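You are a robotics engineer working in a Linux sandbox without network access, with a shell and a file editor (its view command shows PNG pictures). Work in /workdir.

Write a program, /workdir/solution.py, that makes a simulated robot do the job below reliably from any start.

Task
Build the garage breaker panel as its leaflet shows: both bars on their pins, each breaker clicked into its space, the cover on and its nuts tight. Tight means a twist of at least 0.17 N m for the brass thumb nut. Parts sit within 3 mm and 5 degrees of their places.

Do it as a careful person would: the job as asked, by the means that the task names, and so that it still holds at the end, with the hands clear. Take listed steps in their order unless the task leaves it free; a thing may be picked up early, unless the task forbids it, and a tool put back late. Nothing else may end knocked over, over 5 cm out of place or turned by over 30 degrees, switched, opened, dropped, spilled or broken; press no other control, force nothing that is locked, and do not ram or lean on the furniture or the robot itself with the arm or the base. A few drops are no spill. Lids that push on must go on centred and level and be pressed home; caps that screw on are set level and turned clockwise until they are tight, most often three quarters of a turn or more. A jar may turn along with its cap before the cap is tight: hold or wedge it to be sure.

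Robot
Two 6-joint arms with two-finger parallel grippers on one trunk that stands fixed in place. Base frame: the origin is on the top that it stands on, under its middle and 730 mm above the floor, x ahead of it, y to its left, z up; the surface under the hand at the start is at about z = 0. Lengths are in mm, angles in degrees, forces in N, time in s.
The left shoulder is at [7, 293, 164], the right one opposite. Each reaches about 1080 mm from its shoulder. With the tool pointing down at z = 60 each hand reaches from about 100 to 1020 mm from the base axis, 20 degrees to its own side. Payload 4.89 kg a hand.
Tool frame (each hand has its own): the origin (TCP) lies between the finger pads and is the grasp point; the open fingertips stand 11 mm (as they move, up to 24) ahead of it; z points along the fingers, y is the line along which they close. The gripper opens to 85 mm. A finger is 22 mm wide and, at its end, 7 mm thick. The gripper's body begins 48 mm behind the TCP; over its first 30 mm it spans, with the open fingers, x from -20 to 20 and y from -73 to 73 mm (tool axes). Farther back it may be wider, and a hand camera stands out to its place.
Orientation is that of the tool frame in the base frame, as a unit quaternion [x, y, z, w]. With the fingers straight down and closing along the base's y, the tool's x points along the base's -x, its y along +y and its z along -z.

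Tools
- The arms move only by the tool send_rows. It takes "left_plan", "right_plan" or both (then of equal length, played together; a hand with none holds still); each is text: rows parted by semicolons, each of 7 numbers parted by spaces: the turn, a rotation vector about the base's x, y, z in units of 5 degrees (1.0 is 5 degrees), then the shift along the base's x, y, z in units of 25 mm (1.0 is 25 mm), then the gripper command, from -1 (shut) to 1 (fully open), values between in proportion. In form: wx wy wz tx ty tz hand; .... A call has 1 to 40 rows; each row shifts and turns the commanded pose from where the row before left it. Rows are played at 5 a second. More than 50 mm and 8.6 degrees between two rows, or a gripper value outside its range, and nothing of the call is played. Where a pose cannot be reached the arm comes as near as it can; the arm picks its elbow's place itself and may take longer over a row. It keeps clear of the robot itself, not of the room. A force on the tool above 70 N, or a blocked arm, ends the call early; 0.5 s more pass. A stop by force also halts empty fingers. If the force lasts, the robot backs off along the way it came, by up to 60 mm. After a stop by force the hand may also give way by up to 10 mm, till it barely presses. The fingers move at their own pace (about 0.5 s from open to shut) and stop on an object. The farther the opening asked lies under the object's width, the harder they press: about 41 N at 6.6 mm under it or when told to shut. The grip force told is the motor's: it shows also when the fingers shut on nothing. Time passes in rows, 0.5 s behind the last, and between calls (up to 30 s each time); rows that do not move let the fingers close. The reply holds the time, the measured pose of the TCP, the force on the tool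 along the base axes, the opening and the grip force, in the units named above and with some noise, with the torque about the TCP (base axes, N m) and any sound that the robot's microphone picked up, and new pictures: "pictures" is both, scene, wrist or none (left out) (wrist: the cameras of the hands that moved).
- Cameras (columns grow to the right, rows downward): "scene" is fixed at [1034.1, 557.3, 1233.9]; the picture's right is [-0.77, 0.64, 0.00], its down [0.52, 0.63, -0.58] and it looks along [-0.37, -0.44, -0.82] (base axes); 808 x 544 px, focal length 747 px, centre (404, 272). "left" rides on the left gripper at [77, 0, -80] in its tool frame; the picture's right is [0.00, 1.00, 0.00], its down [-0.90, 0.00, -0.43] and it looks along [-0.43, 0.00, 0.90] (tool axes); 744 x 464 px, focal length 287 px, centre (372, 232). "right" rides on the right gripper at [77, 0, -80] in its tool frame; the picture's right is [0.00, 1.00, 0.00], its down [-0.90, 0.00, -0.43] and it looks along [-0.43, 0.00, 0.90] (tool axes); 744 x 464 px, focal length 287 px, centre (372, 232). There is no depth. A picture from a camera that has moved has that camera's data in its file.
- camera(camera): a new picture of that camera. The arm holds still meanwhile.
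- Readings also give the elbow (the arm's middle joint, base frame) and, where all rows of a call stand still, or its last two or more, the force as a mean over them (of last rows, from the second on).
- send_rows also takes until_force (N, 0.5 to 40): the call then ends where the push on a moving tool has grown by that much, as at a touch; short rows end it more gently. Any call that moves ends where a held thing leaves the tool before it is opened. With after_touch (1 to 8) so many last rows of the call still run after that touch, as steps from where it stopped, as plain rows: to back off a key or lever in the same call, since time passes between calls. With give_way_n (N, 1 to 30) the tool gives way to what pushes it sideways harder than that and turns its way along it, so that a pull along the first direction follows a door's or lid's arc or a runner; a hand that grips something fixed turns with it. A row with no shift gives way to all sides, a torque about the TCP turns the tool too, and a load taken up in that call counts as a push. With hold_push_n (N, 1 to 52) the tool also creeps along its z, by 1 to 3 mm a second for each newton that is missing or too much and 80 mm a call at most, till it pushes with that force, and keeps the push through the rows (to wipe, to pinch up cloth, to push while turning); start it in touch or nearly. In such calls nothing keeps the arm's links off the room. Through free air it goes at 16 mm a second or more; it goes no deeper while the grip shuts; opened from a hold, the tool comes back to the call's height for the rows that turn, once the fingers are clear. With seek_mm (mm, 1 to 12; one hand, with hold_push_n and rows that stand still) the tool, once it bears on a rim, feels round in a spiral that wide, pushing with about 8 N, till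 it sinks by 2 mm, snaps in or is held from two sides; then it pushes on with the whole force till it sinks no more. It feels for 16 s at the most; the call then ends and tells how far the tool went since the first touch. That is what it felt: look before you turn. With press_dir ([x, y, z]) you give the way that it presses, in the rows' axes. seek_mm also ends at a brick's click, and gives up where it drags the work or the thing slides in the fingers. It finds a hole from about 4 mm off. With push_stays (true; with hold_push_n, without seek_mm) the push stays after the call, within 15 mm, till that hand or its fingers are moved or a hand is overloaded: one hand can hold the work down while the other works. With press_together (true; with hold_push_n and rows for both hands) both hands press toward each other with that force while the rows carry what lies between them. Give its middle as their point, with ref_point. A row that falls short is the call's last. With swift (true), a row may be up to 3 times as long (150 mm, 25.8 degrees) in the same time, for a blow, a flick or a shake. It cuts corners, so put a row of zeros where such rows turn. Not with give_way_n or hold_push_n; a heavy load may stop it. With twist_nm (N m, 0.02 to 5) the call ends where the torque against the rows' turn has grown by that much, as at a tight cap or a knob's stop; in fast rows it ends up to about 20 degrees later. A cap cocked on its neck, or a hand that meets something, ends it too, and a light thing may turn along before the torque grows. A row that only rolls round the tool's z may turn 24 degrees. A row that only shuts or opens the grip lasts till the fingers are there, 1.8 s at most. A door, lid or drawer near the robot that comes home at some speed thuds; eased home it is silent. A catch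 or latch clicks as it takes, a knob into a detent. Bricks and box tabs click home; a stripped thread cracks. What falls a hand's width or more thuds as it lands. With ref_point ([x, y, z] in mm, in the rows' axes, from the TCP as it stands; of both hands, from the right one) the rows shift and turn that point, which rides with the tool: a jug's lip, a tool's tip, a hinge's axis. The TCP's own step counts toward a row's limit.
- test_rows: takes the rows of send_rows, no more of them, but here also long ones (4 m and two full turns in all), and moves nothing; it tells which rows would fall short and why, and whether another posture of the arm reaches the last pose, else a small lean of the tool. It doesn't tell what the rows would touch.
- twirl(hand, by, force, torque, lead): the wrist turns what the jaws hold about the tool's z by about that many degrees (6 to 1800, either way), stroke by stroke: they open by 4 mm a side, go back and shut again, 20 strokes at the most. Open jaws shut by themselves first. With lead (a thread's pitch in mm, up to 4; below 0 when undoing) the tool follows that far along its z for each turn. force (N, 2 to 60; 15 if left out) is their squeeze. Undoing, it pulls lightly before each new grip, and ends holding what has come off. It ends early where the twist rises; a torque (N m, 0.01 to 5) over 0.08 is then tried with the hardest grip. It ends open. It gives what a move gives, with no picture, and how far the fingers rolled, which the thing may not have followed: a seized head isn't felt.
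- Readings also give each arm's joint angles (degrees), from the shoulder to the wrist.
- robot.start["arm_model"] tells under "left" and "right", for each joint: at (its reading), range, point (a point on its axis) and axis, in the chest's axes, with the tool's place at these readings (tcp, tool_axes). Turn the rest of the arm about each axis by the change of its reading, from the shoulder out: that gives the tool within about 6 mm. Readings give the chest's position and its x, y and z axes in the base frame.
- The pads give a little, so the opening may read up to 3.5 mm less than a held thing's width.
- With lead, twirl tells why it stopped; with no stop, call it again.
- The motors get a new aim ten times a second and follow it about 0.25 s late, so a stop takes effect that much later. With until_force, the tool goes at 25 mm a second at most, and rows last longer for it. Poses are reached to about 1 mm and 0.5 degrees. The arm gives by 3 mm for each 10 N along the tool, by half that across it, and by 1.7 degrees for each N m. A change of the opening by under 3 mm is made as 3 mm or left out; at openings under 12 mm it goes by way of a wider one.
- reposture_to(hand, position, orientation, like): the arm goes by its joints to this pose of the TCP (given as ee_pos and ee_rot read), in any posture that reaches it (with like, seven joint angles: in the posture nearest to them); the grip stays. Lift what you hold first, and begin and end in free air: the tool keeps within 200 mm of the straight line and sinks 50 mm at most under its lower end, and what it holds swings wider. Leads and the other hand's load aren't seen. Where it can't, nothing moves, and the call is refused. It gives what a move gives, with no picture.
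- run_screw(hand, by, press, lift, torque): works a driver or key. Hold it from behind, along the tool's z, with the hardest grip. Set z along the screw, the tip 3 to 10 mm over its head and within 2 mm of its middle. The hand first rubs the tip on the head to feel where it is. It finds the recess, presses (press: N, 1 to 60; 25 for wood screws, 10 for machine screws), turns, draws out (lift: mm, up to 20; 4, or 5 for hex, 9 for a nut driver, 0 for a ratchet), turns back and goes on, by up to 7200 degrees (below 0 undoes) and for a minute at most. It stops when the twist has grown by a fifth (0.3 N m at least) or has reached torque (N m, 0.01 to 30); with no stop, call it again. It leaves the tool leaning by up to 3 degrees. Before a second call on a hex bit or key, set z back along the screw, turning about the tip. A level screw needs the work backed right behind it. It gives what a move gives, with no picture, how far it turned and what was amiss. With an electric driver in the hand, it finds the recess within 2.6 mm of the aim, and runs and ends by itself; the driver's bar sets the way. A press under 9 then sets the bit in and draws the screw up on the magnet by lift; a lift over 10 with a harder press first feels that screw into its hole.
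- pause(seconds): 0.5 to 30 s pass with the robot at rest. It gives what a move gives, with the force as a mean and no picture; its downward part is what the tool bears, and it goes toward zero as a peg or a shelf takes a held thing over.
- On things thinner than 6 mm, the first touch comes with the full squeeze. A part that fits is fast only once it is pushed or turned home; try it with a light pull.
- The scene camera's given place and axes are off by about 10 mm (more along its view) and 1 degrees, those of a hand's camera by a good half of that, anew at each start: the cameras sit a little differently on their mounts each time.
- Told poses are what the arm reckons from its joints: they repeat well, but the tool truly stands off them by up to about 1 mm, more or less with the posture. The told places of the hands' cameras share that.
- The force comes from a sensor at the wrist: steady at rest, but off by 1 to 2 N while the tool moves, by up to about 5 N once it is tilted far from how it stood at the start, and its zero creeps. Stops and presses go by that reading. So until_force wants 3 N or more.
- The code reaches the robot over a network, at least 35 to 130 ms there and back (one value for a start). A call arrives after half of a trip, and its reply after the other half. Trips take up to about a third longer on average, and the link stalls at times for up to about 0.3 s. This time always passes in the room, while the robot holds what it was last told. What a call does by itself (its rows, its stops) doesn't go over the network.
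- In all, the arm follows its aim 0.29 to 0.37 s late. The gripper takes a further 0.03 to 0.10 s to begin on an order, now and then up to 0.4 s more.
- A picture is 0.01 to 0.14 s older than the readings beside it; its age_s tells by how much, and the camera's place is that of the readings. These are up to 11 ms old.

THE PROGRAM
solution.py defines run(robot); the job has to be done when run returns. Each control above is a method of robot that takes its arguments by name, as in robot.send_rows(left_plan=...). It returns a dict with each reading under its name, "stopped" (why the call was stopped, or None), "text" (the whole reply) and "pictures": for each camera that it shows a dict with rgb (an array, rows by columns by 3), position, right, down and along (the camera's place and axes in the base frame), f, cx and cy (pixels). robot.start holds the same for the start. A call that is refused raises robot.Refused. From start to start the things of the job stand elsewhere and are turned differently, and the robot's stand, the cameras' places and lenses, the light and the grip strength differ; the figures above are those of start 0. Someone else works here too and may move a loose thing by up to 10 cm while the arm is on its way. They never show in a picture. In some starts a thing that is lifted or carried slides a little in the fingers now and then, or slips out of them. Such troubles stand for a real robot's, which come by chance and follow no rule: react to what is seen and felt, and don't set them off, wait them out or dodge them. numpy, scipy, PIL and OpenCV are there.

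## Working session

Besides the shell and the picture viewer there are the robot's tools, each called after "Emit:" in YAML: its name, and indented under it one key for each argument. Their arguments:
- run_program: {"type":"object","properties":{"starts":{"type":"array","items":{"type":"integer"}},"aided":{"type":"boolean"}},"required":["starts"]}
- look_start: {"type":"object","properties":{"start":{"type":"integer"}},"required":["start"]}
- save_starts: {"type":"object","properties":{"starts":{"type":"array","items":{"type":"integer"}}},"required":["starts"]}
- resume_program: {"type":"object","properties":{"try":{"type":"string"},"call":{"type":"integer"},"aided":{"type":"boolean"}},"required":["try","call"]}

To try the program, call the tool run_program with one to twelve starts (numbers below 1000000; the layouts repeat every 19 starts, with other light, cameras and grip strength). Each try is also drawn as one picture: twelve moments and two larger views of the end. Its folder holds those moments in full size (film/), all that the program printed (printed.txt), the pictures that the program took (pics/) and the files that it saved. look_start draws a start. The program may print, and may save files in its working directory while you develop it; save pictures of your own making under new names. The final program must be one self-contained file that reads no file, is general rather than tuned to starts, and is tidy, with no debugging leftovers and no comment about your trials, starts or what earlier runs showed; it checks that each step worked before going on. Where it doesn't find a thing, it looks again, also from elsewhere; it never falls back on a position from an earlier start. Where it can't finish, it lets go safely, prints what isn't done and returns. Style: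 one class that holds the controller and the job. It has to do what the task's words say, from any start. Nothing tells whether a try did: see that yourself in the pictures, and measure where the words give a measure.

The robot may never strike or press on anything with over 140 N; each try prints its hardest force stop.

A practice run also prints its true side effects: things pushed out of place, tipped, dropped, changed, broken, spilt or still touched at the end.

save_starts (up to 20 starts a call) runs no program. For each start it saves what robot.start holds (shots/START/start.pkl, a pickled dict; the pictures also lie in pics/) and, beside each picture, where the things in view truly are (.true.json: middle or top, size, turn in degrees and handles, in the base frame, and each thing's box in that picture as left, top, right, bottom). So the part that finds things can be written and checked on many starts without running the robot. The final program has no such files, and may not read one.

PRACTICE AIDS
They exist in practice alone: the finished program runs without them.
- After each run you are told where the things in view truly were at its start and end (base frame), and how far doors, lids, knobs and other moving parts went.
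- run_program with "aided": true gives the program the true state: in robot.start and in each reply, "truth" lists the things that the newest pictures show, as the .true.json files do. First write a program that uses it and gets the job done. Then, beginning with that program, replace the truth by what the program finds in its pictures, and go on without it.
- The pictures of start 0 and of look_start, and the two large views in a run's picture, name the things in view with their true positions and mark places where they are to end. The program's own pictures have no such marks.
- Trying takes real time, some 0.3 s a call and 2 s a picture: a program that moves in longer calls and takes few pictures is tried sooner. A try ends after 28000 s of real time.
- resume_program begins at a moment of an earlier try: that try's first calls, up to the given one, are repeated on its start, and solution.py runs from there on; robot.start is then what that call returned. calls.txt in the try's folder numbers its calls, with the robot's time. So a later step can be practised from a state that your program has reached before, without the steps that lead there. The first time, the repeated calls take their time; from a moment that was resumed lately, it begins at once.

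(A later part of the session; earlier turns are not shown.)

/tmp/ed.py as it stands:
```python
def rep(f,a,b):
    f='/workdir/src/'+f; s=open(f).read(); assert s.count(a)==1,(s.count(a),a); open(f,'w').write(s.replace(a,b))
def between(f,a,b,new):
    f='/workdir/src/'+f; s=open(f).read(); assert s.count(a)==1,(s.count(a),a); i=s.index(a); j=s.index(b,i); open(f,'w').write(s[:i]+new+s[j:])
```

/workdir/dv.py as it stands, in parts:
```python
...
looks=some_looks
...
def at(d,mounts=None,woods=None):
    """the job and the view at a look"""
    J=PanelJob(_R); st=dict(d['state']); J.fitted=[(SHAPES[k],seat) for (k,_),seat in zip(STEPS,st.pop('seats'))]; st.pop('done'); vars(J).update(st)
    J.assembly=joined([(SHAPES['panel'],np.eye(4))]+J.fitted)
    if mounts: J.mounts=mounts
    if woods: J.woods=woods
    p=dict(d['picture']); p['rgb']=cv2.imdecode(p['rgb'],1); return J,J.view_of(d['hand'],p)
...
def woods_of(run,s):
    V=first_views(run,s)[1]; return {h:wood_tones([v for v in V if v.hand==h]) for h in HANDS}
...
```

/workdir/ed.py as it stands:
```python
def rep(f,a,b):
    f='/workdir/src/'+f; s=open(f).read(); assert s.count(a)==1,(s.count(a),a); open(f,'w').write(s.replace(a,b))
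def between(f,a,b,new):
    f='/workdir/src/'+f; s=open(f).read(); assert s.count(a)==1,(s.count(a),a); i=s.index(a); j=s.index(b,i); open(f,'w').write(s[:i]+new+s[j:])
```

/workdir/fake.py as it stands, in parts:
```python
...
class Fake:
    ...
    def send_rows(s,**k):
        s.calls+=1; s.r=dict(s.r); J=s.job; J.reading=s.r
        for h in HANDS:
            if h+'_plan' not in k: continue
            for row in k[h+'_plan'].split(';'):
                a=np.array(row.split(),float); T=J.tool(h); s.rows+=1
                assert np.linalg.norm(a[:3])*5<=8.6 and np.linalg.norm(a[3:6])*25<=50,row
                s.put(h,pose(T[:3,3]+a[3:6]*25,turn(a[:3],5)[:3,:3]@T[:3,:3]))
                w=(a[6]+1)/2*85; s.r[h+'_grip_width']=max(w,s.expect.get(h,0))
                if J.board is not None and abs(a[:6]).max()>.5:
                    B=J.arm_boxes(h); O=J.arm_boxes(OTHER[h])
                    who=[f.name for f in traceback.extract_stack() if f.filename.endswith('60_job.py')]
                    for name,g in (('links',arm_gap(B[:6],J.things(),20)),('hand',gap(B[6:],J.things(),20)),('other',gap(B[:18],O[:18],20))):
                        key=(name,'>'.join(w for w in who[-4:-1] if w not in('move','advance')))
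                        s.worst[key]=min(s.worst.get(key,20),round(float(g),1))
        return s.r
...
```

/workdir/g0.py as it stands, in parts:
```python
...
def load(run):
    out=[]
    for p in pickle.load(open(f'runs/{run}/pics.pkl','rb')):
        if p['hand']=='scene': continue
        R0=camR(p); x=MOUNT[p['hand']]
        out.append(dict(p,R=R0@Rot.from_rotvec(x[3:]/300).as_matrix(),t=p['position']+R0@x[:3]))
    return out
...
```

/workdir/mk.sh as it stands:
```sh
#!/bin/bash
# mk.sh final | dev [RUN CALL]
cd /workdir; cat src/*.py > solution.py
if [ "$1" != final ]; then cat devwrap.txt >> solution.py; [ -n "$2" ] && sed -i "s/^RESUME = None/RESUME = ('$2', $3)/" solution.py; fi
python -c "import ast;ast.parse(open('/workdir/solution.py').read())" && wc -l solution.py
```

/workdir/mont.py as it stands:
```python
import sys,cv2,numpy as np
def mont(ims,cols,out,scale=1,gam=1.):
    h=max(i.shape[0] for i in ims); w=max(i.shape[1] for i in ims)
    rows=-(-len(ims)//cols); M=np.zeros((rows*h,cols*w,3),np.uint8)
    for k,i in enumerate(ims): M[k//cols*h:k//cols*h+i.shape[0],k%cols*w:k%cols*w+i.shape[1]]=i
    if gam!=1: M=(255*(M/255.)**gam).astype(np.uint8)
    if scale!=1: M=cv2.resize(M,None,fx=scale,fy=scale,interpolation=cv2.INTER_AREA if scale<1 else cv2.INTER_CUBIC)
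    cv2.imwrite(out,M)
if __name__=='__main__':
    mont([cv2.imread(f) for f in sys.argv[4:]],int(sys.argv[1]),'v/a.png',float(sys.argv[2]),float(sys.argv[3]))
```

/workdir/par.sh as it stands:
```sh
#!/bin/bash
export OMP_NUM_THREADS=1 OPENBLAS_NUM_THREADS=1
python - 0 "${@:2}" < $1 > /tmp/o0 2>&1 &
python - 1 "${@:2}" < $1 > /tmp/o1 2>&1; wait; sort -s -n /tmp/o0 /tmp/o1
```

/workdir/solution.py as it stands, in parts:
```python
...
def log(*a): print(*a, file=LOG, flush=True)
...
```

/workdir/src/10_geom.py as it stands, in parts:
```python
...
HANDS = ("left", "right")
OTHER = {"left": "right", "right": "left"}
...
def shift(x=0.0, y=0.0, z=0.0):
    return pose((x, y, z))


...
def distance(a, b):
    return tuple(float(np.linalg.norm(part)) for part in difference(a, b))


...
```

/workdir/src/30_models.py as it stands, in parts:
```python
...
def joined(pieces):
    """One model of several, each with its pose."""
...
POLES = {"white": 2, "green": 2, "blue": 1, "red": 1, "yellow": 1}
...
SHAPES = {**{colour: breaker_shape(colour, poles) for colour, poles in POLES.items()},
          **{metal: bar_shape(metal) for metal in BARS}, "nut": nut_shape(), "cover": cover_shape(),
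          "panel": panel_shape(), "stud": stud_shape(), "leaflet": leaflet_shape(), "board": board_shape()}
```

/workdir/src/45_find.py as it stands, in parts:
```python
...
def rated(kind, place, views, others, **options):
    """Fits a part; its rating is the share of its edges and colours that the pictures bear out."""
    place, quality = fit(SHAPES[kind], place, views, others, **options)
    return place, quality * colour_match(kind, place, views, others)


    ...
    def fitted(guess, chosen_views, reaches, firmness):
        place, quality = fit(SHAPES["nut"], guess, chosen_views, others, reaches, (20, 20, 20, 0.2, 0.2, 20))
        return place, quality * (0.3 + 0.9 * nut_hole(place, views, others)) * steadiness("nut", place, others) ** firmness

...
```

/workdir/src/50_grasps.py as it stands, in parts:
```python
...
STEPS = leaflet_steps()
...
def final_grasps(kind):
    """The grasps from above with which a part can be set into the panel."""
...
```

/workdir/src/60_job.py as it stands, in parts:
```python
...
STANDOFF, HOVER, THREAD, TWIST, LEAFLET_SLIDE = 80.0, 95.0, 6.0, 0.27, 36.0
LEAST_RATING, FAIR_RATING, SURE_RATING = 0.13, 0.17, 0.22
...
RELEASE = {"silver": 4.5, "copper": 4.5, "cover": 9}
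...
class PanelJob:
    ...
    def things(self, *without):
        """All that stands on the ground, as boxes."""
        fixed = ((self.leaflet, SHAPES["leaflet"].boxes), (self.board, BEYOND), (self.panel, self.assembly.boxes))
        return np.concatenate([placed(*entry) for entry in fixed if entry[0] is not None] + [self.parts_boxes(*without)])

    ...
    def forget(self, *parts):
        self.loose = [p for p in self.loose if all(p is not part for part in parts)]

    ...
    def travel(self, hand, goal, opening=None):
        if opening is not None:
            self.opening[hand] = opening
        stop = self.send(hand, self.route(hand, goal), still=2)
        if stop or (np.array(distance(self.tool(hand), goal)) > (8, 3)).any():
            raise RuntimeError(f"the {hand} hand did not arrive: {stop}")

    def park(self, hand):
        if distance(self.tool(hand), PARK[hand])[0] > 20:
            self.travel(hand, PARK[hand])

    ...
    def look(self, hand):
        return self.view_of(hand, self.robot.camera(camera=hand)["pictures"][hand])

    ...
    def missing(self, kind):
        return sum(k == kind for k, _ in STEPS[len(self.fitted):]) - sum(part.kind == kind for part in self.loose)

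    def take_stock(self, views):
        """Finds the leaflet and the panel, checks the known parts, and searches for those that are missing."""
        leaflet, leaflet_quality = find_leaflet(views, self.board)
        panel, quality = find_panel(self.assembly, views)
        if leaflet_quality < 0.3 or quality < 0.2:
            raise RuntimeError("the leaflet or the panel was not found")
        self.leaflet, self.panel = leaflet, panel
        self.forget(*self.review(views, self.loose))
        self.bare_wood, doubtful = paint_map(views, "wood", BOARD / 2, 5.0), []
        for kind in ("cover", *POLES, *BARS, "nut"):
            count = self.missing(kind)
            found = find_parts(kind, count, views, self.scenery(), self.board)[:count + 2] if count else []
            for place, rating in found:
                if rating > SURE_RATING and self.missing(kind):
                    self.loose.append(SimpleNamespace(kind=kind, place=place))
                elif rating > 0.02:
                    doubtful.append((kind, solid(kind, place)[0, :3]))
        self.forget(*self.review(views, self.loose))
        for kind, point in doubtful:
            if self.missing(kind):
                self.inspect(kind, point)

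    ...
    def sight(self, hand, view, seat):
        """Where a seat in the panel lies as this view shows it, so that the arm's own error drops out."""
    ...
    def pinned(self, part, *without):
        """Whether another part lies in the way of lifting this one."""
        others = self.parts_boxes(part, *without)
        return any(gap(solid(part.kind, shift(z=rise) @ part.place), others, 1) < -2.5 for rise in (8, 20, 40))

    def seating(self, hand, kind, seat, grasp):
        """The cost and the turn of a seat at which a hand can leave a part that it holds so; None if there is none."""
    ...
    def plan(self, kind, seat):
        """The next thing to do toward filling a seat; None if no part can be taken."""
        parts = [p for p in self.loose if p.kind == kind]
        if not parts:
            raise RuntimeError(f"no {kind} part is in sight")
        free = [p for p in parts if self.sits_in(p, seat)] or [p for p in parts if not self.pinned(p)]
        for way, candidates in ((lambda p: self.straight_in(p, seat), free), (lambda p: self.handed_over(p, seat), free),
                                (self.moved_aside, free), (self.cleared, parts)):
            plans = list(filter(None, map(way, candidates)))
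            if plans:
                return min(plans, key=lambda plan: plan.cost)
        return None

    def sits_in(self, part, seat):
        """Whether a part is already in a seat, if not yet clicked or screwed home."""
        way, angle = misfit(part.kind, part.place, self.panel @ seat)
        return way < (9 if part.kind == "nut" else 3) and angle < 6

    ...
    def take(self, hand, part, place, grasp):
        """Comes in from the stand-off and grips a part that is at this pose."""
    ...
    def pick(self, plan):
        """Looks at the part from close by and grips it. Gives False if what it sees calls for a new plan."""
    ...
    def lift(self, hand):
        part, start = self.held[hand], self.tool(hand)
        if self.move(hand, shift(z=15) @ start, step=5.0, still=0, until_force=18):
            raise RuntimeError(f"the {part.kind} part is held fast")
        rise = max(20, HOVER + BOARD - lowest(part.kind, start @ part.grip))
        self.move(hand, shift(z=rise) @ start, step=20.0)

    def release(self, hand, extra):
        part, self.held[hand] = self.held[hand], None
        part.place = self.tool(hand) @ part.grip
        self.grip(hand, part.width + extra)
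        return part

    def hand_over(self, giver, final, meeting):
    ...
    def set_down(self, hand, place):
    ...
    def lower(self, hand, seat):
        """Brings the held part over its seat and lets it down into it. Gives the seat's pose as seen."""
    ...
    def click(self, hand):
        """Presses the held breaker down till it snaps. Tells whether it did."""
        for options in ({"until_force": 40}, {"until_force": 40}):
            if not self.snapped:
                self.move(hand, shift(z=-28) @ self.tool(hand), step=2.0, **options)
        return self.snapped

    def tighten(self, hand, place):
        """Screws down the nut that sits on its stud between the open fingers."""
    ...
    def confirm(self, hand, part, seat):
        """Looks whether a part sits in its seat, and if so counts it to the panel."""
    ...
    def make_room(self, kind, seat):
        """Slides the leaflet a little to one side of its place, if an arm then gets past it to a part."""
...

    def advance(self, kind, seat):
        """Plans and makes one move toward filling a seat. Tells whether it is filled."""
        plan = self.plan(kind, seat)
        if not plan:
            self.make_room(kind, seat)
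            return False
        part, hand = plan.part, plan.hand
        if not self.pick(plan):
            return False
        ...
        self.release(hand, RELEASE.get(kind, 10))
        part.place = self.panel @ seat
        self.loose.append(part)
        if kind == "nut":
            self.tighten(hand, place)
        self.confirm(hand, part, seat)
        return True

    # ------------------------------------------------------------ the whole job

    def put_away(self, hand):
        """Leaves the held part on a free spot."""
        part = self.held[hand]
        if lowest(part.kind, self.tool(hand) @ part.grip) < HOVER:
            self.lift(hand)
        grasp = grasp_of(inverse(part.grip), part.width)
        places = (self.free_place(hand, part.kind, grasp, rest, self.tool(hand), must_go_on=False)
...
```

```bash
cd /workdir && cat > /tmp/t.py <<'E'
import glob,re
for f in sorted(glob.glob('runs/01[34]_*/log.txt')):
    L=open(f).read().split('\n'); t0=None
    for i,l in enumerate(L):
        m=re.match(r'(\d+) (\d+) (\S+)',l)
        if m:
            if m[3].endswith('take>grip'): t0=int(m[2]); who=m[3]
            last=m; ll=l
        if 'SETBACK' in l and 'slipped' in l: print(f[5:16],l[12:20],who,last[3],int(last[2])-t0,re.search(r'\[.*?\]',ll)[0])
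E
python - < /tmp/t.py
```

```text
013_start2/ blue par pick>take>grip hand_over>travel 7 [703.1 -63.4 131.3]
013_start9/ copper p pick>take>grip lift 2 [ 550.5 -295.7   61.4]
013_start9/ red part pick>take>grip lift 3 [ 743.  -122.8  165.4]
013_start9/ cover pa pick>take>grip lift 3 [637.7 268.3 135.7]
013_start9/ nut part pick>take>grip lower>travel 5 [702.4 183.9 141.5]
013_start9/ nut part pick>take>grip lift 4 [760.  187.4 138. ]
013_start9/ nut part pick>take>grip lift 2 [702.4 202.7  57.9]
014_start0/ yellow p pick>take>grip lift 3 [ 388.9 -397.8  103.3]
014_start11 nut part pick>take>grip lift 3 [ 629.6 -118.8  128.2]
014_start14 blue par pick>take>grip lift 3 [ 499.9 -317.5  116.3]
014_start18 white pa pick>take>grip hand_over>travel 5 [ 655.3 -145.5  154.8]
014_start18 white pa pick>take>grip lift 3 [ 646.4 -162.   131.9]
```

```bash
cd /workdir && cat > /tmp/t.py <<'E'
from ed import *
between('60_job.py','    def advance(self, kind, seat):','    # ------------------------------------------------------------ the whole job','''    def carry_out(self, plan, seat):
        """Takes a part and leaves it on its spot or in the seat. In the seat, gives the hand and the seat as seen."""
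        part, hand = plan.part, plan.hand
        if not self.pick(plan):
            return None
        self.lift(hand)
        if plan.spot is not None:
            return self.set_down(hand, plan.spot)
        if plan.final:
            self.hand_over(hand, plan.final, plan.meeting)
            hand = OTHER[hand]
        self.snapped = False
        place = self.lower(hand, seat)
        if part.kind in POLES and not self.click(hand):
            raise RuntimeError(f"the {part.kind} breaker did not click")
        self.release(hand, RELEASE.get(part.kind, 10))
        return hand, place

    def revisit(self, part, seat):
        """Goes back to a part that lies in its seat, and presses a breaker home. Gives the hand and the seat as seen."""
        self.forget(part)
        options = [(*seating, hand, grasp) for hand, grasp in itertools.product(HANDS, final_grasps(part.kind))
                   if (seating := self.seating(hand, part.kind, seat, grasp))]
        if not options:
            raise RuntimeError(f"the {part.kind} part cannot be reached in its seat")
        _, seat, hand, grasp = min(options, key=lambda o: o[0] + o[3].cost)
        self.park(OTHER[hand])
        self.travel(hand, self.panel @ seat @ grasp.tool @ shift(z=-STANDOFF), grasp.width + 10)
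        place = self.sight(hand, self.look(hand), seat)
        if part.kind in POLES:
            self.snapped = False
            self.take(hand, part, place @ shift(z=2), grasp)
            self.click(hand)
            self.release(hand, 10)
        return hand, place

    def advance(self, kind, seat):
        """Plans and makes one move toward filling a seat. Tells whether it is filled."""
        part = next((p for p in self.loose if p.kind == kind and self.sits_in(p, seat)), None)
        if part:
            seated = self.revisit(part, seat)
        elif plan := self.plan(kind, seat):
            part, seated = plan.part, self.carry_out(plan, seat)
        else:
            seated = self.make_room(kind, seat)
        if not seated:
            return False
        hand, place = seated
        part.place = self.panel @ seat
        self.loose.append(part)
        if kind == "nut":
            self.tighten(hand, place)
        self.confirm(hand, part, seat)
        return True

''')
rep('60_job.py','''        free = [p for p in parts if self.sits_in(p, seat)] or [p for p in parts if not self.pinned(p)]
''','''        free = [p for p in parts if not self.pinned(p)]
''')
rep('60_job.py','''        for kind, point in doubtful:
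            if self.missing(kind):
''','''        kind, seat = STEPS[len(self.fitted)]
        place, rating = rated(kind, panel @ shift(z=2) @ seat, views, self.things(), sigma=(2, 2, 4, 1, 1, 1))
        if rating > SURE_RATING and self.missing(kind):
            self.loose.append(SimpleNamespace(kind=kind, place=place))
        for kind, point in doubtful:
            if self.missing(kind):
''')
E
python - < /tmp/t.py; sed -n '/def plan(self/,/def sits_in/p' src/60_job.py
```

```text
    def plan(self, kind, seat):
        """The next thing to do toward filling a seat; None if no part can be taken."""
        parts = [p for p in self.loose if p.kind == kind]
        if not parts:
            raise RuntimeError(f"no {kind} part is in sight")
        free = [p for p in parts if not self.pinned(p)]
        for way, candidates in ((lambda p: self.straight_in(p, seat), free), (lambda p: self.handed_over(p, seat), free),
                                (self.moved_aside, free), (self.cleared, parts)):
            plans = list(filter(None, map(way, candidates)))
            if plans:
                return min(plans, key=lambda plan: plan.cost)
        return None

    def sits_in(self, part, seat):
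```

```bash
cd /workdir && cat > /tmp/t.py <<'E'
from ed import *
rep('60_job.py','''            return self.set_down(hand, plan.spot)
''','''            self.set_down(hand, plan.spot)
            return None
''')
rep('60_job.py','''        part = next((p for p in self.loose if p.kind == kind and self.sits_in(p, seat)), None)
        if part:
''','''        part, seated = next((p for p in self.loose if p.kind == kind and self.sits_in(p, seat)), None), None
        if part:
''')
rep('60_job.py','''            seated = self.make_room(kind, seat)
''','''            self.make_room(kind, seat)
''')
E
python - < /tmp/t.py
cat > /tmp/p.py <<'E'
from dv import *
import sys,dv
for run,s in [('014',7),('014',18),('014',0),('014',2),('014',5),('014',8),('014',11),('014',12),('014',14),('013',1),('013',4),('013',6),('013',9),('013',10)][int(sys.argv[1])::2]:
    W=woods_of(run,s); V=[]; seen=set(); out=[]
    with open(f'/workdir/runs/{run}_start{s}/looks.pkl','rb') as f:
        while True:
            try: d=pickle.load(f)
            except EOFError: break
            if 'survey' in d['stack'] and d['n']>31:
                J,v=at(d,woods=W); V.append(v); continue
            if V and len(J.fitted) not in seen:
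                n=len(J.fitted); seen.add(n); kind,seat=STEPS[n]
                o='%s empty %.2f'%(kind[:3],rated(kind,J.panel@shift(z=2)@seat,V,J.things(),sigma=(2,2,4,1,1,1))[1])
                if n:
                    kind,seat=STEPS[n-1]; J.assembly=joined([(SHAPES['panel'],np.eye(4))]+J.fitted[:-1])
                    T,q=rated(kind,J.panel@shift(z=2)@seat,V,J.things(),sigma=(2,2,4,1,1,1)); o+=' %s full %.2f %.1f'%(kind[:3],q,distance(T,J.panel@seat)[0])
                out.append(o)
            V=[]
    print(s,' | '.join(out),flush=True)
E
./par.sh /tmp/p.py
```

```text
0 whi empty 0.01 cop full 0.27 0.1 | yel empty 0.00 blu full 0.45 0.7
1 red empty 0.00 gre full 0.41 0.6
2 whi empty 0.00 cop full 0.21 1.1 | nut empty 0.00 nut full 0.22 0.6
4 whi empty 0.00 cop full 0.26 0.4
5 
6 blu empty 0.00 whi full 0.59 1.0
7 sil empty 0.02
8 
9 cop empty 0.00 sil full 0.39 2.8 | red empty 0.00 blu full 0.40 2.3 | red empty 0.00 gre full 0.38 1.8 | cov empty 0.10 blu full 0.37 1.3 | nut empty 0.00 cov full 0.46 1.6 | nut empty 0.00 nut full 0.21 2.2
10 yel empty 0.00 blu full 0.43 1.2
11 nut empty 0.00 cov full 0.52 1.2
12 
14 blu empty 0.00 whi full 0.56 1.2 | red empty 0.00 blu full 0.52 1.1
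18 whi empty 0.00 cop full 0.22 0.3
```

```bash
cd /workdir && python - <<'E'
from ed import *
rep('60_job.py','''        if rating > SURE_RATING and self.missing(kind):
            self.loose.append(SimpleNamespace(kind=kind, place=place))
        for kind, point''','''        if rating > FAIR_RATING and self.missing(kind):
            self.loose.append(SimpleNamespace(kind=kind, place=place))
        for kind, point''')
E
cp detect_test.txt /tmp/p.py; ./par.sh /tmp/p.py 7 15 && ./mk.sh dev
```

```text
7 34 17 maxerr 0.9 cov 0.67 |0.67; whi 0.58 |0.07; gre 0.56; blu 0.44; red 0.46 |0.00; yel 0.45; sil 0.39 |0.03; cop 0.34 |0.04; nut 0.23 |0.00 [0, 0, 0, 0, 0.5, 1]
15 40 17 maxerr 1.4 cov 0.68 |0.68; whi 0.54 |0.04; gre 0.49; blu 0.52; red 0.47; yel 0.39 |0.00; sil 0.42 |0.09; cop 0.34 |0.03; nut 0.19 |0.02; INSPECT; nut 0.23 |0.12 [0, 0, 0, 0, 0, 1]
2020 solution.py
```

Emit:
run_program:
  starts: [22,32,34,35,36,26,37,31,28]
  aided: true

```text
start 22: the program ran to its end; ended at 1400 s after 377 calls; force stops 0; side effects: none; picture: runs/016_start22/film.png
truly, at the start (base frame, mm): garage breaker panel middle [482.0, 26.0, 47.0], turned 89.0 degrees; neutral bar middle [403.0, -278.0, 26.0], turned 89.0 degrees; ground bar middle [453.0, -279.0, 26.0], turned 89.0 degrees; panel cover middle [546.0, 330.0, 34.0], turned 179.0 degrees; white double breaker middle [647.0, -238.0, 45.0], turned 89.0 degrees; blue breaker middle [431.0, -180.0, 21.0], turned -100.0 degrees; red breaker middle [602.0, -362.0, 21.0], turned -15.0 degrees; blue breaker middle [543.0, -254.0, 21.0], turned -106.0 degrees; yellow breaker middle [716.0, -334.0, 19.0], turned -1.0 degrees; green double breaker middle [535.0, -174.0, 45.0], turned 89.0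 degrees; red breaker middle [351.0, -308.0, 17.0], turned 179.0 degrees; blue breaker middle [626.0, -54.0, 21.0], turned -21.0 degrees; red breaker middle [517.0, -350.0, 21.0], turned -99.0 degrees; blue breaker middle [725.0, -189.0, 18.0], turned -1.0 degrees; brass thumb nut middle [634.0, -180.0, 19.0], turned -49.0 degrees; brass thumb nut middle [711.0, 35.0, 19.0], turned -55.0 degrees
truly, at the end (base frame, mm): garage breaker panel middle [482.0, 26.0, 47.0], turned 89.0 degrees; panel cover middle [482.0, 25.0, 74.0], turned 89.0 degrees; white double breaker middle [481.0, -71.0, 55.0], turned 89.0 degrees; blue breaker middle [483.0, 93.0, 55.0], turned 89.0 degrees; red breaker middle [481.0, -23.0, 55.0], turned 89.0 degrees; blue breaker middle [481.0, -42.0, 55.0], turned 89.0 degrees; yellow breaker middle [482.0, 16.0, 55.0], turned 90.0 degrees; green double breaker middle [482.0, 45.0, 55.0], turned 89.0 degrees; red breaker middle [483.0, 113.0, 55.0], turned 89.0 degrees; blue breaker middle [481.0, -4.0, 55.0], turned 89.0 degrees; red breaker middle [482.0, 74.0, 55.0], turned 89.0 degrees; blue breaker middle [483.0, 132.0, 55.0], turned 89.0 degrees; brass thumb nut middle [412.0, -107.0, 73.0], turned -53.0 degrees; brass thumb nut middle [551.0, 158.0, 73.0], turned -98.0 degrees; brass thumb nut middle [548.0, -108.0, 73.0], turned 85.0 degrees; brass thumb nut middle [415.0, 159.0, 73.0], turned 50.0 degrees
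The panel is built.
calls 377 clock 1399.8 real 1805 cpu 80

start 32: the program ran to its end; ended at 1594 s after 468 calls; force stops 0; side effects: none; picture: runs/016_start32/film.png
truly, at the start (base frame, mm): garage breaker panel middle [475.0, 10.0, 47.0], turned 90.0 degrees; neutral bar middle [400.0, -295.0, 26.0], turned 90.0 degrees; ground bar middle [450.0, -295.0, 26.0], turned 90.0 degrees; panel cover middle [535.0, 315.0, 34.0], turned 180.0 degrees; white double breaker middle [643.0, -251.0, 45.0], turned 90.0 degrees; blue breaker middle [454.0, -425.0, 17.0], turned -90.0 degrees; red breaker middle [717.0, -143.0, 19.0], turned 0.0 degrees; blue breaker middle [643.0, -313.0, 45.0], turned 90.0 degrees; yellow breaker middle [721.0, -392.0, 17.0], turned 0.0 degrees; green double breaker middle [544.0, -232.0, 31.0], turned -140.0 degrees; red breaker middle [552.0, -329.0, 21.0], turned -49.0 degrees; blue breaker middle [595.0, 53.0, 21.0], turned -165.0 degrees; red breaker middle [589.0, -408.0, 21.0], turned -94.0 degrees; blue breaker middle [643.0, -189.0, 45.0], turned 90.0 degrees; brass thumb nut middle [617.0, -42.0, 19.0], turned 115.0 degrees; brass thumb nut middle [635.0, 114.0, 19.0], turned -108.0 degrees
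truly, at the end (base frame, mm): garage breaker panel middle [475.0, 10.0, 47.0], turned 90.0 degrees; panel cover middle [474.0, 10.0, 74.0], turned 90.0 degrees; white double breaker middle [475.0, -87.0, 55.0], turned 90.0 degrees; blue breaker middle [475.0, 117.0, 55.0], turned 90.0 degrees; red breaker middle [475.0, 97.0, 55.0], turned 90.0 degrees; blue breaker middle [475.0, -19.0, 55.0], turned 90.0 degrees; yellow breaker middle [475.0, 0.0, 55.0], turned 90.0 degrees; green double breaker middle [475.0, 29.0, 55.0], turned 90.0 degrees; red breaker middle [475.0, 58.0, 55.0], turned 90.0 degrees; blue breaker middle [475.0, 78.0, 55.0], turned 90.0 degrees; red breaker middle [475.0, -39.0, 55.0], turned 90.0 degrees; blue breaker middle [475.0, -58.0, 55.0], turned 90.0 degrees; brass thumb nut middle [407.0, -123.0, 73.0], turned 96.0 degrees; brass thumb nut middle [543.0, -123.0, 73.0], turned -173.0 degrees; brass thumb nut middle [543.0, 143.0, 73.0], turned -175.0 degrees; brass thumb nut middle [407.0, 143.0, 73.0], turned 130.0 degrees
Setback: the white part slipped out of the right hand.
Setback: the right hand did not arrive: stopped in row 4 (right hand): the held thing left the tool; the commanded pose is now the measured one.
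Setback: the nut part slipped out of the left hand.
Setback: the nut part slipped out of the left hand.
The panel is built.
calls 468 clock 1594.4 real 1942 cpu 109

start 34: the program ran to its end; ended at 1525 s after 404 calls; force stops 1, the hardest at 70 N; side effects: none; picture: runs/016_start34/film.png
truly, at the start (base frame, mm): garage breaker panel middle [464.0, 37.0, 47.0], turned 91.0 degrees; neutral bar middle [394.0, -269.0, 26.0], turned 91.0 degrees; ground bar middle [444.0, -268.0, 26.0], turned 91.0 degrees; panel cover middle [520.0, 343.0, 34.0], turned -179.0 degrees; white double breaker middle [621.0, -219.0, 31.0], turned -101.0 degrees; blue breaker middle [595.0, 17.0, 21.0], turned -23.0 degrees; red breaker middle [715.0, -78.0, 17.0], turned 1.0 degrees; blue breaker middle [709.0, -363.0, 19.0], turned 1.0 degrees; yellow breaker middle [526.0, -400.0, 17.0], turned -89.0 degrees; green double breaker middle [522.0, -161.0, 45.0], turned 91.0 degrees; red breaker middle [342.0, -339.0, 17.0], turned -179.0 degrees; blue breaker middle [707.0, 13.0, 19.0], turned 1.0 degrees; red breaker middle [546.0, -283.0, 21.0], turned -86.0 degrees; blue breaker middle [635.0, -160.0, 45.0], turned 91.0 degrees; brass thumb nut middle [584.0, -102.0, 19.0], turned 112.0 degrees; brass thumb nut middle [593.0, 86.0, 19.0], turned 22.0 degrees
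truly, at the end (base frame, mm): garage breaker panel middle [464.0, 37.0, 47.0], turned 91.0 degrees; panel cover middle [464.0, 36.0, 74.0], turned 91.0 degrees; white double breaker middle [465.0, -60.0, 55.0], turned 91.0 degrees; blue breaker middle [463.0, 144.0, 55.0], turned 91.0 degrees; red breaker middle [463.0, 85.0, 55.0], turned 91.0 degrees; blue breaker middle [464.0, 8.0, 55.0], turned 91.0 degrees; yellow breaker middle [464.0, 27.0, 55.0], turned 91.0 degrees; green double breaker middle [464.0, 56.0, 55.0], turned 91.0 degrees; red breaker middle [463.0, 124.0, 55.0], turned 91.0 degrees; blue breaker middle [463.0, 105.0, 55.0], turned 91.0 degrees; red breaker middle [465.0, -12.0, 55.0], turned 91.0 degrees; blue breaker middle [465.0, -31.0, 55.0], turned 90.0 degrees; brass thumb nut middle [398.0, -97.0, 73.0], turned 128.0 degrees; brass thumb nut middle [534.0, -95.0, 73.0], turned -17.0 degrees; brass thumb nut middle [530.0, 171.0, 73.0], turned 129.0 degrees; brass thumb nut middle [394.0, 169.0, 73.0], turned 55.0 degrees
The panel is built.
calls 404 clock 1524.5 real 1929 cpu 90

start 35: the program ran to its end; ended at 1545 s after 415 calls; force stops 0; side effects: none; picture: runs/016_start35/film.png
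truly, at the start (base frame, mm): garage breaker panel middle [425.0, 33.0, 47.0], turned 89.0 degrees; neutral bar middle [344.0, -271.0, 26.0], turned 89.0 degrees; ground bar middle [394.0, -272.0, 26.0], turned 89.0 degrees; panel cover middle [491.0, 337.0, 34.0], turned 179.0 degrees; white double breaker middle [588.0, -231.0, 45.0], turned 89.0 degrees; blue breaker middle [448.0, -276.0, 45.0], turned 6.0 degrees; red breaker middle [602.0, -150.0, 21.0], turned 112.0 degrees; blue breaker middle [640.0, -310.0, 21.0], turned 37.0 degrees; yellow breaker middle [452.0, -379.0, 21.0], turned -100.0 degrees; green double breaker middle [408.0, -153.0, 31.0], turned 114.0 degrees; red breaker middle [497.0, -299.0, 21.0], turned -149.0 degrees; blue breaker middle [665.0, 67.0, 20.0], turned -1.0 degrees; red breaker middle [669.0, -385.0, 17.0], turned -1.0 degrees; blue breaker middle [503.0, -177.0, 21.0], turned 174.0 degrees; brass thumb nut middle [549.0, -32.0, 19.0], turned -176.0 degrees; brass thumb nut middle [639.0, 145.0, 19.0], turned -14.0 degrees
truly, at the end (base frame, mm): garage breaker panel middle [425.0, 33.0, 47.0], turned 89.0 degrees; panel cover middle [426.0, 32.0, 74.0], turned 89.0 degrees; white double breaker middle [423.0, -64.0, 55.0], turned 89.0 degrees; blue breaker middle [424.0, -35.0, 55.0], turned 89.0 degrees; red breaker middle [426.0, 81.0, 55.0], turned 89.0 degrees; blue breaker middle [427.0, 101.0, 55.0], turned 89.0 degrees; yellow breaker middle [425.0, 23.0, 55.0], turned 88.0 degrees; green double breaker middle [426.0, 52.0, 55.0], turned 89.0 degrees; red breaker middle [424.0, -16.0, 55.0], turned 89.0 degrees; blue breaker middle [428.0, 140.0, 55.0], turned 89.0 degrees; red breaker middle [427.0, 120.0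, 55.0], turned 88.0 degrees; blue breaker middle [425.0, 4.0, 55.0], turned 88.0 degrees; brass thumb nut middle [354.0, -99.0, 73.0], turned 171.0 degrees; brass thumb nut middle [490.0, -102.0, 73.0], turned -37.0 degrees; brass thumb nut middle [360.0, 167.0, 73.0], turned 91.0 degrees; brass thumb nut middle [496.0, 164.0, 73.0], turned 7.0 degrees
Setback: the nut part slipped out of the right hand.
The panel is built.
calls 415 clock 1544.8 real 1913 cpu 95

start 36: the program ran to its end; ended at 1640 s after 460 calls; force stops 0; side effects: none; picture: runs/016_start36/film.png
truly, at the start (base frame, mm): garage breaker panel middle [520.0, 3.0, 47.0], turned 90.0 degrees; neutral bar middle [445.0, -302.0, 26.0], turned 90.0 degrees; ground bar middle [495.0, -302.0, 26.0], turned 90.0 degrees; panel cover middle [581.0, 308.0, 34.0], turned 180.0 degrees; white double breaker middle [720.0, -368.0, 31.0], turned -93.0 degrees; blue breaker middle [575.0, -258.0, 45.0], turned 90.0 degrees; red breaker middle [686.0, -94.0, 21.0], turned 41.0 degrees; blue breaker middle [700.0, -171.0, 21.0], turned 142.0 degrees; yellow breaker middle [606.0, -415.0, 21.0], turned -99.0 degrees; green double breaker middle [758.0, -57.0, 30.0], turned 0.0 degrees; red breaker middle [401.0, -300.0, 19.0], turned 180.0 degrees; blue breaker middle [486.0, -209.0, 21.0], turned -92.0 degrees; red breaker middle [598.0, -326.0, 21.0], turned -57.0 degrees; blue breaker middle [735.0, -286.0, 21.0], turned -35.0 degrees; brass thumb nut middle [644.0, -11.0, 19.0], turned -10.0 degrees; brass thumb nut middle [717.0, 141.0, 19.0], turned 29.0 degrees
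truly, at the end (base frame, mm): garage breaker panel middle [520.0, 4.0, 47.0], turned 90.0 degrees; panel cover middle [520.0, 5.0, 74.0], turned 90.0 degrees; white double breaker middle [520.0, -93.0, 55.0], turned 90.0 degrees; blue breaker middle [520.0, -64.0, 55.0], turned 90.0 degrees; red breaker middle [520.0, 91.0, 55.0], turned 90.0 degrees; blue breaker middle [520.0, 71.0, 55.0], turned 90.0 degrees; yellow breaker middle [520.0, -6.0, 55.0], turned 90.0 degrees; green double breaker middle [520.0, 23.0, 55.0], turned 90.0 degrees; red breaker middle [520.0, 52.0, 55.0], turned 90.0 degrees; blue breaker middle [520.0, 110.0, 55.0], turned 90.0 degrees; red breaker middle [520.0, -45.0, 55.0], turned 90.0 degrees; blue breaker middle [520.0, -26.0, 55.0], turned 90.0 degrees; brass thumb nut middle [588.0, 137.0, 73.0], turned -164.0 degrees; brass thumb nut middle [452.0, 137.0, 73.0], turned -11.0 degrees; brass thumb nut middle [588.0, -129.0, 73.0], turned 121.0 degrees; brass thumb nut middle [452.0, -129.0, 73.0], turned -29.0 degrees
Setback: the nut part slipped out of the right hand.
Setback: the nut part slipped out of the right hand.
The panel is built.
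calls 460 clock 1639.3 real 2061 cpu 115

start 26: the program ran to its end; ended at 635 s after 271 calls; force stops 0; side effects: none; picture: runs/016_start26/film.png
truly, at the start (base frame, mm): garage breaker panel middle [475.0, 10.0, 47.0], turned 90.0 degrees; neutral bar middle [400.0, -295.0, 26.0], turned 90.0 degrees; ground bar middle [450.0, -295.0, 26.0], turned 90.0 degrees; panel cover middle [535.0, 315.0, 34.0], turned 180.0 degrees; white double breaker middle [643.0, -251.0, 45.0], turned 90.0 degrees; blue breaker middle [530.0, -423.0, 19.0], turned -90.0 degrees; red breaker middle [727.0, -118.0, 17.0], turned 0.0 degrees; blue breaker middle [668.0, -331.0, 21.0], turned 127.0 degrees; yellow breaker middle [650.0, -425.0, 18.0], turned -90.0 degrees; green double breaker middle [533.0, -249.0, 31.0], turned -91.0 degrees; red breaker middle [519.0, -352.0, 21.0], turned 140.0 degrees; blue breaker middle [616.0, -2.0, 21.0], turned -106.0 degrees; red breaker middle [643.0, -375.0, 45.0], turned 90.0 degrees; blue breaker middle [595.0, -154.0, 21.0], turned -154.0 degrees; brass thumb nut middle [714.0, -264.0, 9.0], turned 165.0 degrees; brass thumb nut middle [646.0, 127.0, 19.0], turned -141.0 degrees
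truly, at the end (base frame, mm): garage breaker panel middle [475.0, 10.0, 47.0], turned 90.0 degrees; neutral bar middle [415.0, 10.0, 49.0], turned -90.0 degrees; ground bar middle [512.0, -168.0, 26.0], turned 174.0 degrees; panel cover middle [535.0, 315.0, 34.0], turned 180.0 degrees; white double breaker middle [266.0, -262.0, 19.0], turned 88.0 degrees; blue breaker middle [530.0, -423.0, 19.0], turned -90.0 degrees; red breaker middle [727.0, -118.0, 17.0], turned 0.0 degrees; blue breaker middle [668.0, -331.0, 21.0], turned 132.0 degrees; yellow breaker middle [650.0, -425.0, 18.0], turned -90.0 degrees; green double breaker middle [416.0, -364.0, 31.0], turned -167.0 degrees; red breaker middle [519.0, -352.0, 21.0], turned 143.0 degrees; blue breaker middle [616.0, -2.0, 21.0], turned -114.0 degrees; red breaker middle [643.0, -375.0, 45.0], turned 90.0 degrees; blue breaker middle [595.0, -154.0, 21.0], turned -156.0 degrees; brass thumb nut middle [714.0, -264.0, 9.0], turned 165.0 degrees; brass thumb nut middle [646.0, 127.0, 19.0], turned -141.0 degrees
Setback: the copper part slipped out of the right hand.
Setback: the white part slipped out of the right hand.
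Setback: no copper part can be taken.
Setback: no copper part can be taken.
Setback: no copper part can be taken.
Setback: no copper part can be taken.
Setback: no copper part can be taken.
Setback: no copper part can be taken.
Stopped: the copper part could not be built in. Not done: copper, white, blue, red, blue, yellow, green, red, blue, red, blue, cover, nut, nut, nut, nut
calls 271 clock 634.8 real 838 cpu 221

start 37: the program ran to its end; ended at 1610 s after 456 calls; force stops 0; side effects: none; picture: runs/016_start37/film.png
truly, at the start (base frame, mm): garage breaker panel middle [484.0, 50.0, 47.0], turned 87.0 degrees; neutral bar middle [393.0, -250.0, 26.0], turned 87.0 degrees; ground bar middle [442.0, -253.0, 26.0], turned 87.0 degrees; panel cover middle [560.0, 352.0, 34.0], turned 177.0 degrees; white double breaker middle [695.0, -191.0, 31.0], turned -5.0 degrees; blue breaker middle [615.0, 86.0, 21.0], turned 159.0 degrees; red breaker middle [644.0, -95.0, 45.0], turned 87.0 degrees; blue breaker middle [674.0, -299.0, 21.0], turned 5.0 degrees; yellow breaker middle [487.0, -293.0, 21.0], turned -173.0 degrees; green double breaker middle [525.0, -193.0, 31.0], turned -46.0 degrees; red breaker middle [398.0, -364.0, 22.0], turned -93.0 degrees; blue breaker middle [547.0, -284.0, 45.0], turned -163.0 degrees; red breaker middle [631.0, -367.0, 21.0], turned -92.0 degrees; blue breaker middle [629.0, 1.0, 21.0], turned 169.0 degrees; brass thumb nut middle [396.0, -160.0, 19.0], turned -79.0 degrees; brass thumb nut middle [742.0, 7.0, 7.0], turned 154.0 degrees
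truly, at the end (base frame, mm): garage breaker panel middle [484.0, 50.0, 47.0], turned 87.0 degrees; panel cover middle [483.0, 49.0, 74.0], turned 87.0 degrees; white double breaker middle [478.0, -47.0, 55.0], turned 87.0 degrees; blue breaker middle [490.0, 157.0, 55.0], turned 87.0 degrees; red breaker middle [481.0, 2.0, 55.0], turned 87.0 degrees; blue breaker middle [487.0, 118.0, 55.0], turned 87.0 degrees; yellow breaker middle [483.0, 40.0, 55.0], turned 87.0 degrees; green double breaker middle [485.0, 70.0, 55.0], turned 87.0 degrees; red breaker middle [489.0, 137.0, 55.0], turned 87.0 degrees; blue breaker middle [480.0, -18.0, 55.0], turned 87.0 degrees; red breaker middle [486.0, 99.0, 55.0], turned 87.0 degrees; blue breaker middle [482.0, 21.0, 55.0], turned 86.0 degrees; brass thumb nut middle [408.0, -79.0, 73.0], turned -100.0 degrees; brass thumb nut middle [559.0, 179.0, 73.0], turned -24.0 degrees; brass thumb nut middle [544.0, -86.0, 73.0], turned 90.0 degrees; brass thumb nut middle [423.0, 187.0, 73.0], turned -128.0 degrees
The panel is built.
calls 456 clock 1609.7 real 1942 cpu 102

start 31: the program ran to its end; ended at 1646 s after 448 calls; force stops 0; side effects: none; picture: runs/016_start31/film.png
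truly, at the start (base frame, mm): garage breaker panel middle [475.0, 10.0, 47.0], turned 90.0 degrees; neutral bar middle [400.0, -295.0, 26.0], turned 90.0 degrees; ground bar middle [450.0, -295.0, 26.0], turned 90.0 degrees; panel cover middle [535.0, 315.0, 34.0], turned 180.0 degrees; white double breaker middle [586.0, -391.0, 31.0], turned -92.0 degrees; blue breaker middle [496.0, -221.0, 21.0], turned 171.0 degrees; red breaker middle [577.0, -211.0, 21.0], turned 175.0 degrees; blue breaker middle [643.0, -313.0, 45.0], turned 90.0 degrees; yellow breaker middle [535.0, -309.0, 21.0], turned -123.0 degrees; green double breaker middle [405.0, -430.0, 27.0], turned -90.0 degrees; red breaker middle [709.0, -268.0, 21.0], turned 5.0 degrees; blue breaker middle [711.0, -92.0, 20.0], turned 0.0 degrees; red breaker middle [678.0, -430.0, 17.0], turned -90.0 degrees; blue breaker middle [507.0, -419.0, 19.0], turned -90.0 degrees; brass thumb nut middle [676.0, 10.0, 19.0], turned -122.0 degrees; brass thumb nut middle [714.0, 124.0, 9.0], turned -63.0 degrees
truly, at the end (base frame, mm): garage breaker panel middle [474.0, 10.0, 47.0], turned 90.0 degrees; panel cover middle [474.0, 9.0, 74.0], turned 90.0 degrees; white double breaker middle [474.0, -87.0, 55.0], turned 89.0 degrees; blue breaker middle [474.0, 78.0, 55.0], turned 90.0 degrees; red breaker middle [474.0, 58.0, 55.0], turned 90.0 degrees; blue breaker middle [474.0, -58.0, 55.0], turned 90.0 degrees; yellow breaker middle [474.0, 0.0, 55.0], turned 91.0 degrees; green double breaker middle [474.0, 29.0, 55.0], turned 90.0 degrees; red breaker middle [474.0, -39.0, 55.0], turned 90.0 degrees; blue breaker middle [474.0, -19.0, 55.0], turned 90.0 degrees; red breaker middle [474.0, 97.0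, 55.0], turned 89.0 degrees; blue breaker middle [474.0, 117.0, 55.0], turned 90.0 degrees; brass thumb nut middle [406.0, -123.0, 73.0], turned -146.0 degrees; brass thumb nut middle [542.0, -123.0, 73.0], turned -69.0 degrees; brass thumb nut middle [406.0, 143.0, 73.0], turned 78.0 degrees; brass thumb nut middle [542.0, 143.0, 73.0], turned 128.0 degrees
The panel is built.
calls 448 clock 1646.4 real 1971 cpu 138

start 28: the program ran to its end; ended at 1434 s after 368 calls; force stops 0; side effects: none; picture: runs/016_start28/film.png
truly, at the start (base frame, mm): garage breaker panel middle [543.0, 55.0, 47.0], turned -95.0 degrees; neutral bar middle [500.0, -295.0, 26.0], turned 90.0 degrees; ground bar middle [550.0, -295.0, 26.0], turned 90.0 degrees; panel cover middle [635.0, 315.0, 34.0], turned -180.0 degrees; white double breaker middle [792.0, -240.0, 31.0], turned 5.0 degrees; blue breaker middle [450.0, -237.0, 18.0], turned -179.0 degrees; red breaker middle [743.0, -127.0, 45.0], turned 90.0 degrees; blue breaker middle [797.0, -320.0, 21.0], turned 16.0 degrees; yellow breaker middle [608.0, -391.0, 21.0], turned -79.0 degrees; green double breaker middle [823.0, -12.0, 28.0], turned 0.0 degrees; red breaker middle [675.0, -421.0, 19.0], turned -90.0 degrees; blue breaker middle [694.0, -257.0, 21.0], turned -90.0 degrees; red breaker middle [773.0, -397.0, 21.0], turned -91.0 degrees; blue breaker middle [672.0, -189.0, 21.0], turned -122.0 degrees; brass thumb nut middle [800.0, 120.0, 19.0], turned -50.0 degrees; brass thumb nut middle [735.0, 139.0, 19.0], turned -177.0 degrees
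truly, at the end (base frame, mm): garage breaker panel middle [543.0, 55.0, 47.0], turned -95.0 degrees; panel cover middle [544.0, 55.0, 74.0], turned 85.0 degrees; white double breaker middle [552.0, 151.0, 55.0], turned -95.0 degrees; blue breaker middle [549.0, 122.0, 55.0], turned -95.0 degrees; red breaker middle [548.0, 103.0, 55.0], turned -95.0 degrees; blue breaker middle [538.0, -13.0, 55.0], turned -95.0 degrees; yellow breaker middle [544.0, 64.0, 55.0], turned -94.0 degrees; green double breaker middle [542.0, 35.0, 55.0], turned -95.0 degrees; red breaker middle [536.0, -32.0, 55.0], turned -94.0 degrees; blue breaker middle [546.0, 84.0, 55.0], turned -94.0 degrees; red breaker middle [539.0, 6.0, 55.0], turned -95.0 degrees; blue breaker middle [534.0, -52.0, 55.0], turned -95.0 degrees; brass thumb nut middle [464.0, -72.0, 73.0], turned -113.0 degrees; brass thumb nut middle [600.0, -84.0, 73.0], turned 107.0 degrees; brass thumb nut middle [487.0, 193.0, 73.0], turned 105.0 degrees; brass thumb nut middle [622.0, 181.0, 73.0], turned -90.0 degrees
The panel is built.
calls 368 clock 1433.9 real 1885 cpu 87
```

```bash
cd /workdir && ls runs/016_start28 runs/016_start28/film | head -60; grep -n "SETBACK\|PLAN\|STOCK\|find" runs/016_start26/log.txt | cut -c1-220 | head -60
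```

```text
runs/016_start28:
calls.txt
film
film.png
log.txt
looks.pkl
pics
printed.txt
solution.py
state_101.pkl
state_116.pkl
state_138.pkl
state_161.pkl
state_183.pkl
state_185.pkl
state_207.pkl
state_230.pkl
state_253.pkl
state_276.pkl
state_291.pkl
state_30.pkl
state_310.pkl
state_329.pkl
state_348.pkl
state_43.pkl
state_56.pkl
state_78.pkl

runs/016_start28/film:
00_0s.png
01_43s.png
02_114s.png
03_147s.png
04_209s.png
05_292s.png
06_409s.png
07_571s.png
08_838s.png
09_1020s.png
10_1206s.png
11_1434s.png
32:     find cover 1 [([534.0, 314.0, 34.0], 0, 0.72), ([534.0, 314.0, 34.0], 0, 0.72)]
33:     find white 1 [([643.0, -252.0, 44.0], 0, 0.66), ([438.0, 132.0, 34.0], 1, 0.0)]
34:     find green 1 [([533.0, -250.0, 30.0], 1, 0.62)]
35:     find blue 4 [([615.0, -2.0, 21.0], 1, 0.65), ([668.0, -332.0, 21.0], 1, 0.6), ([595.0, -155.0, 21.0], 1, 0.6), ([530.0, -424.0, 18.0], 1, 0.46)]
36:     find red 3 [([727.0, -119.0, 16.0], 1, 0.58), ([519.0, -353.0, 21.0], 1, 0.54), ([643.0, -376.0, 44.0], 0, 0.47), ([651.0, -426.0, 17.0], 1, 0.14)]
37:     find yellow 1 [([650.0, -426.0, 18.0], 1, 0.48)]
38:     find silver 1 [([400.0, -296.0, 25.0], 0, 0.4), ([141.0, -86.0, 8.0], 1, 0.06)]
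39:     find copper 1 [([450.0, -296.0, 25.0], 0, 0.36), ([459.0, -62.0, 42.0], 1, 0.06)]
40:     find nut 4 [([643.0, 173.0, 18.0], 0, 0.54), ([646.0, 126.0, 18.0], 0, 0.49), ([715.0, 162.0, 10.0], 1, 0.19), ([717.0, -265.0, 11.0], 2, 0.15), ([237.0, 99.0, 106.0], 2, 0.04)]
63:     find nut 1 [([715.0, 167.0, 10.0], 1, 0.18), ([643.0, 173.0, 19.0], 2, 0.05)]
70:     find nut 1 [([715.0, -264.0, 7.0], 0.5, 0.39)]
71:STOCK leaflet [308.  111.5  -0.   -0.   -0.   92.5] panel [474.7   9.   12.   -0.    0.   90. ] missing {}
72:PLAN call 42 step 0 silver silver right  cost 0.9 part [ 399.9 -296.    19.     0.     0.    90.1] w 12 tilt 0
93:PLAN call 55 step 1 copper copper right  cost 0.9 part [ 449.7 -294.8   18.8   -0.     0.    90. ] w 12 tilt 0
104:SETBACK the copper part slipped out of the right hand
147:     find copper 1 [([513.0, -169.0, 25.0], 2, 0.32), ([510.0, -159.0, 42.0], 2, 0.01)]
165:STOCK leaflet [308.1 111.5  -0.   -0.   -0.   92.5] panel [474.6   9.1  12.   -0.    0.   90. ] missing {}
166:PLAN call 89 step 1 copper green right ASIDE [ 415.  -329.9   31.3   69.3  -69.3   69.3] cost 7.2 part [ 525.6 -217.9   31.3   79.4  -62.2   79.4] w 74 tilt 0
190:     find green 1 [([417.0, -364.0, 29.0], 1, 0.57)]
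191:PLAN call 107 step 1 copper white right ASIDE [ 294.9 -231.     0.     0.     0.     0. ] cost 0.4 part [ 641.9 -250.7   12.    -0.     0.    89.5] w 38.6 tilt 0
205:SETBACK the white part slipped out of the right hand
248:     find white 1 [([266.0, -263.0, 18.0], 1, 0.57), ([447.0, -5.0, 76.0], 1, 0.09)]
266:STOCK leaflet [308.1 111.8   0.   -0.   -0.   92.5] panel [474.5   9.1  12.   -0.    0.   90. ] missing {}
267:PLAN call 141 step 1 copper NONE 4s
268:PLAN call 141 step 1 copper NONE 4s
269:PLAN call 141 step 1 copper NONE 4s
270:PLAN call 141 step 1 copper NONE 4s
271:PLAN call 141 step 1 copper NONE 4s
272:SETBACK no copper part can be taken
332:STOCK leaflet [308.1 112.   -0.   -0.    0.   92.5] panel [474.6   9.2  12.   -0.    0.   90. ] missing {}
333:PLAN call 167 step 1 copper NONE 4s
334:PLAN call 167 step 1 copper NONE 4s
335:PLAN call 167 step 1 copper NONE 4s
336:PLAN call 167 step 1 copper NONE 6s
337:PLAN call 167 step 1 copper NONE 4s
338:SETBACK no copper part can be taken
398:STOCK leaflet [308.2 111.7   0.   -0.    0.   92.5] panel [474.6   9.1  12.   -0.   -0.   90. ] missing {}
399:PLAN call 193 step 1 copper NONE 4s
400:PLAN call 193 step 1 copper NONE 6s
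401:PLAN call 193 step 1 copper NONE 6s
402:PLAN call 193 step 1 copper NONE 5s
403:PLAN call 193 step 1 copper NONE 4s
404:SETBACK no copper part can be taken
464:STOCK leaflet [308.1 111.7   0.   -0.    0.   92.5] panel [474.5   9.1  12.   -0.    0.   90. ] missing {}
465:PLAN call 219 step 1 copper NONE 4s
466:PLAN call 219 step 1 copper NONE 3s
467:PLAN call 219 step 1 copper NONE 3s
468:PLAN call 219 step 1 copper NONE 4s
469:PLAN call 219 step 1 copper NONE 3s
470:SETBACK no copper part can be taken
530:STOCK leaflet [308.2 109.9  -0.   -0.   -0.   92.5] panel [474.6   9.2  12.   -0.    0.   90. ] missing {}
531:PLAN call 245 step 1 copper NONE 3s
532:PLAN call 245 step 1 copper NONE 4s
533:PLAN call 245 step 1 copper NONE 3s
534:PLAN call 245 step 1 copper NONE 3s
535:PLAN call 245 step 1 copper NONE 3s
536:SETBACK no copper part can be taken
596:STOCK leaflet [308.2 111.5   0.   -0.    0.   92.5] panel [474.6   9.2  12.   -0.    0.   90. ] missing {}
597:PLAN call 271 step 1 copper NONE 3s
598:PLAN call 271 step 1 copper NONE 3s
```

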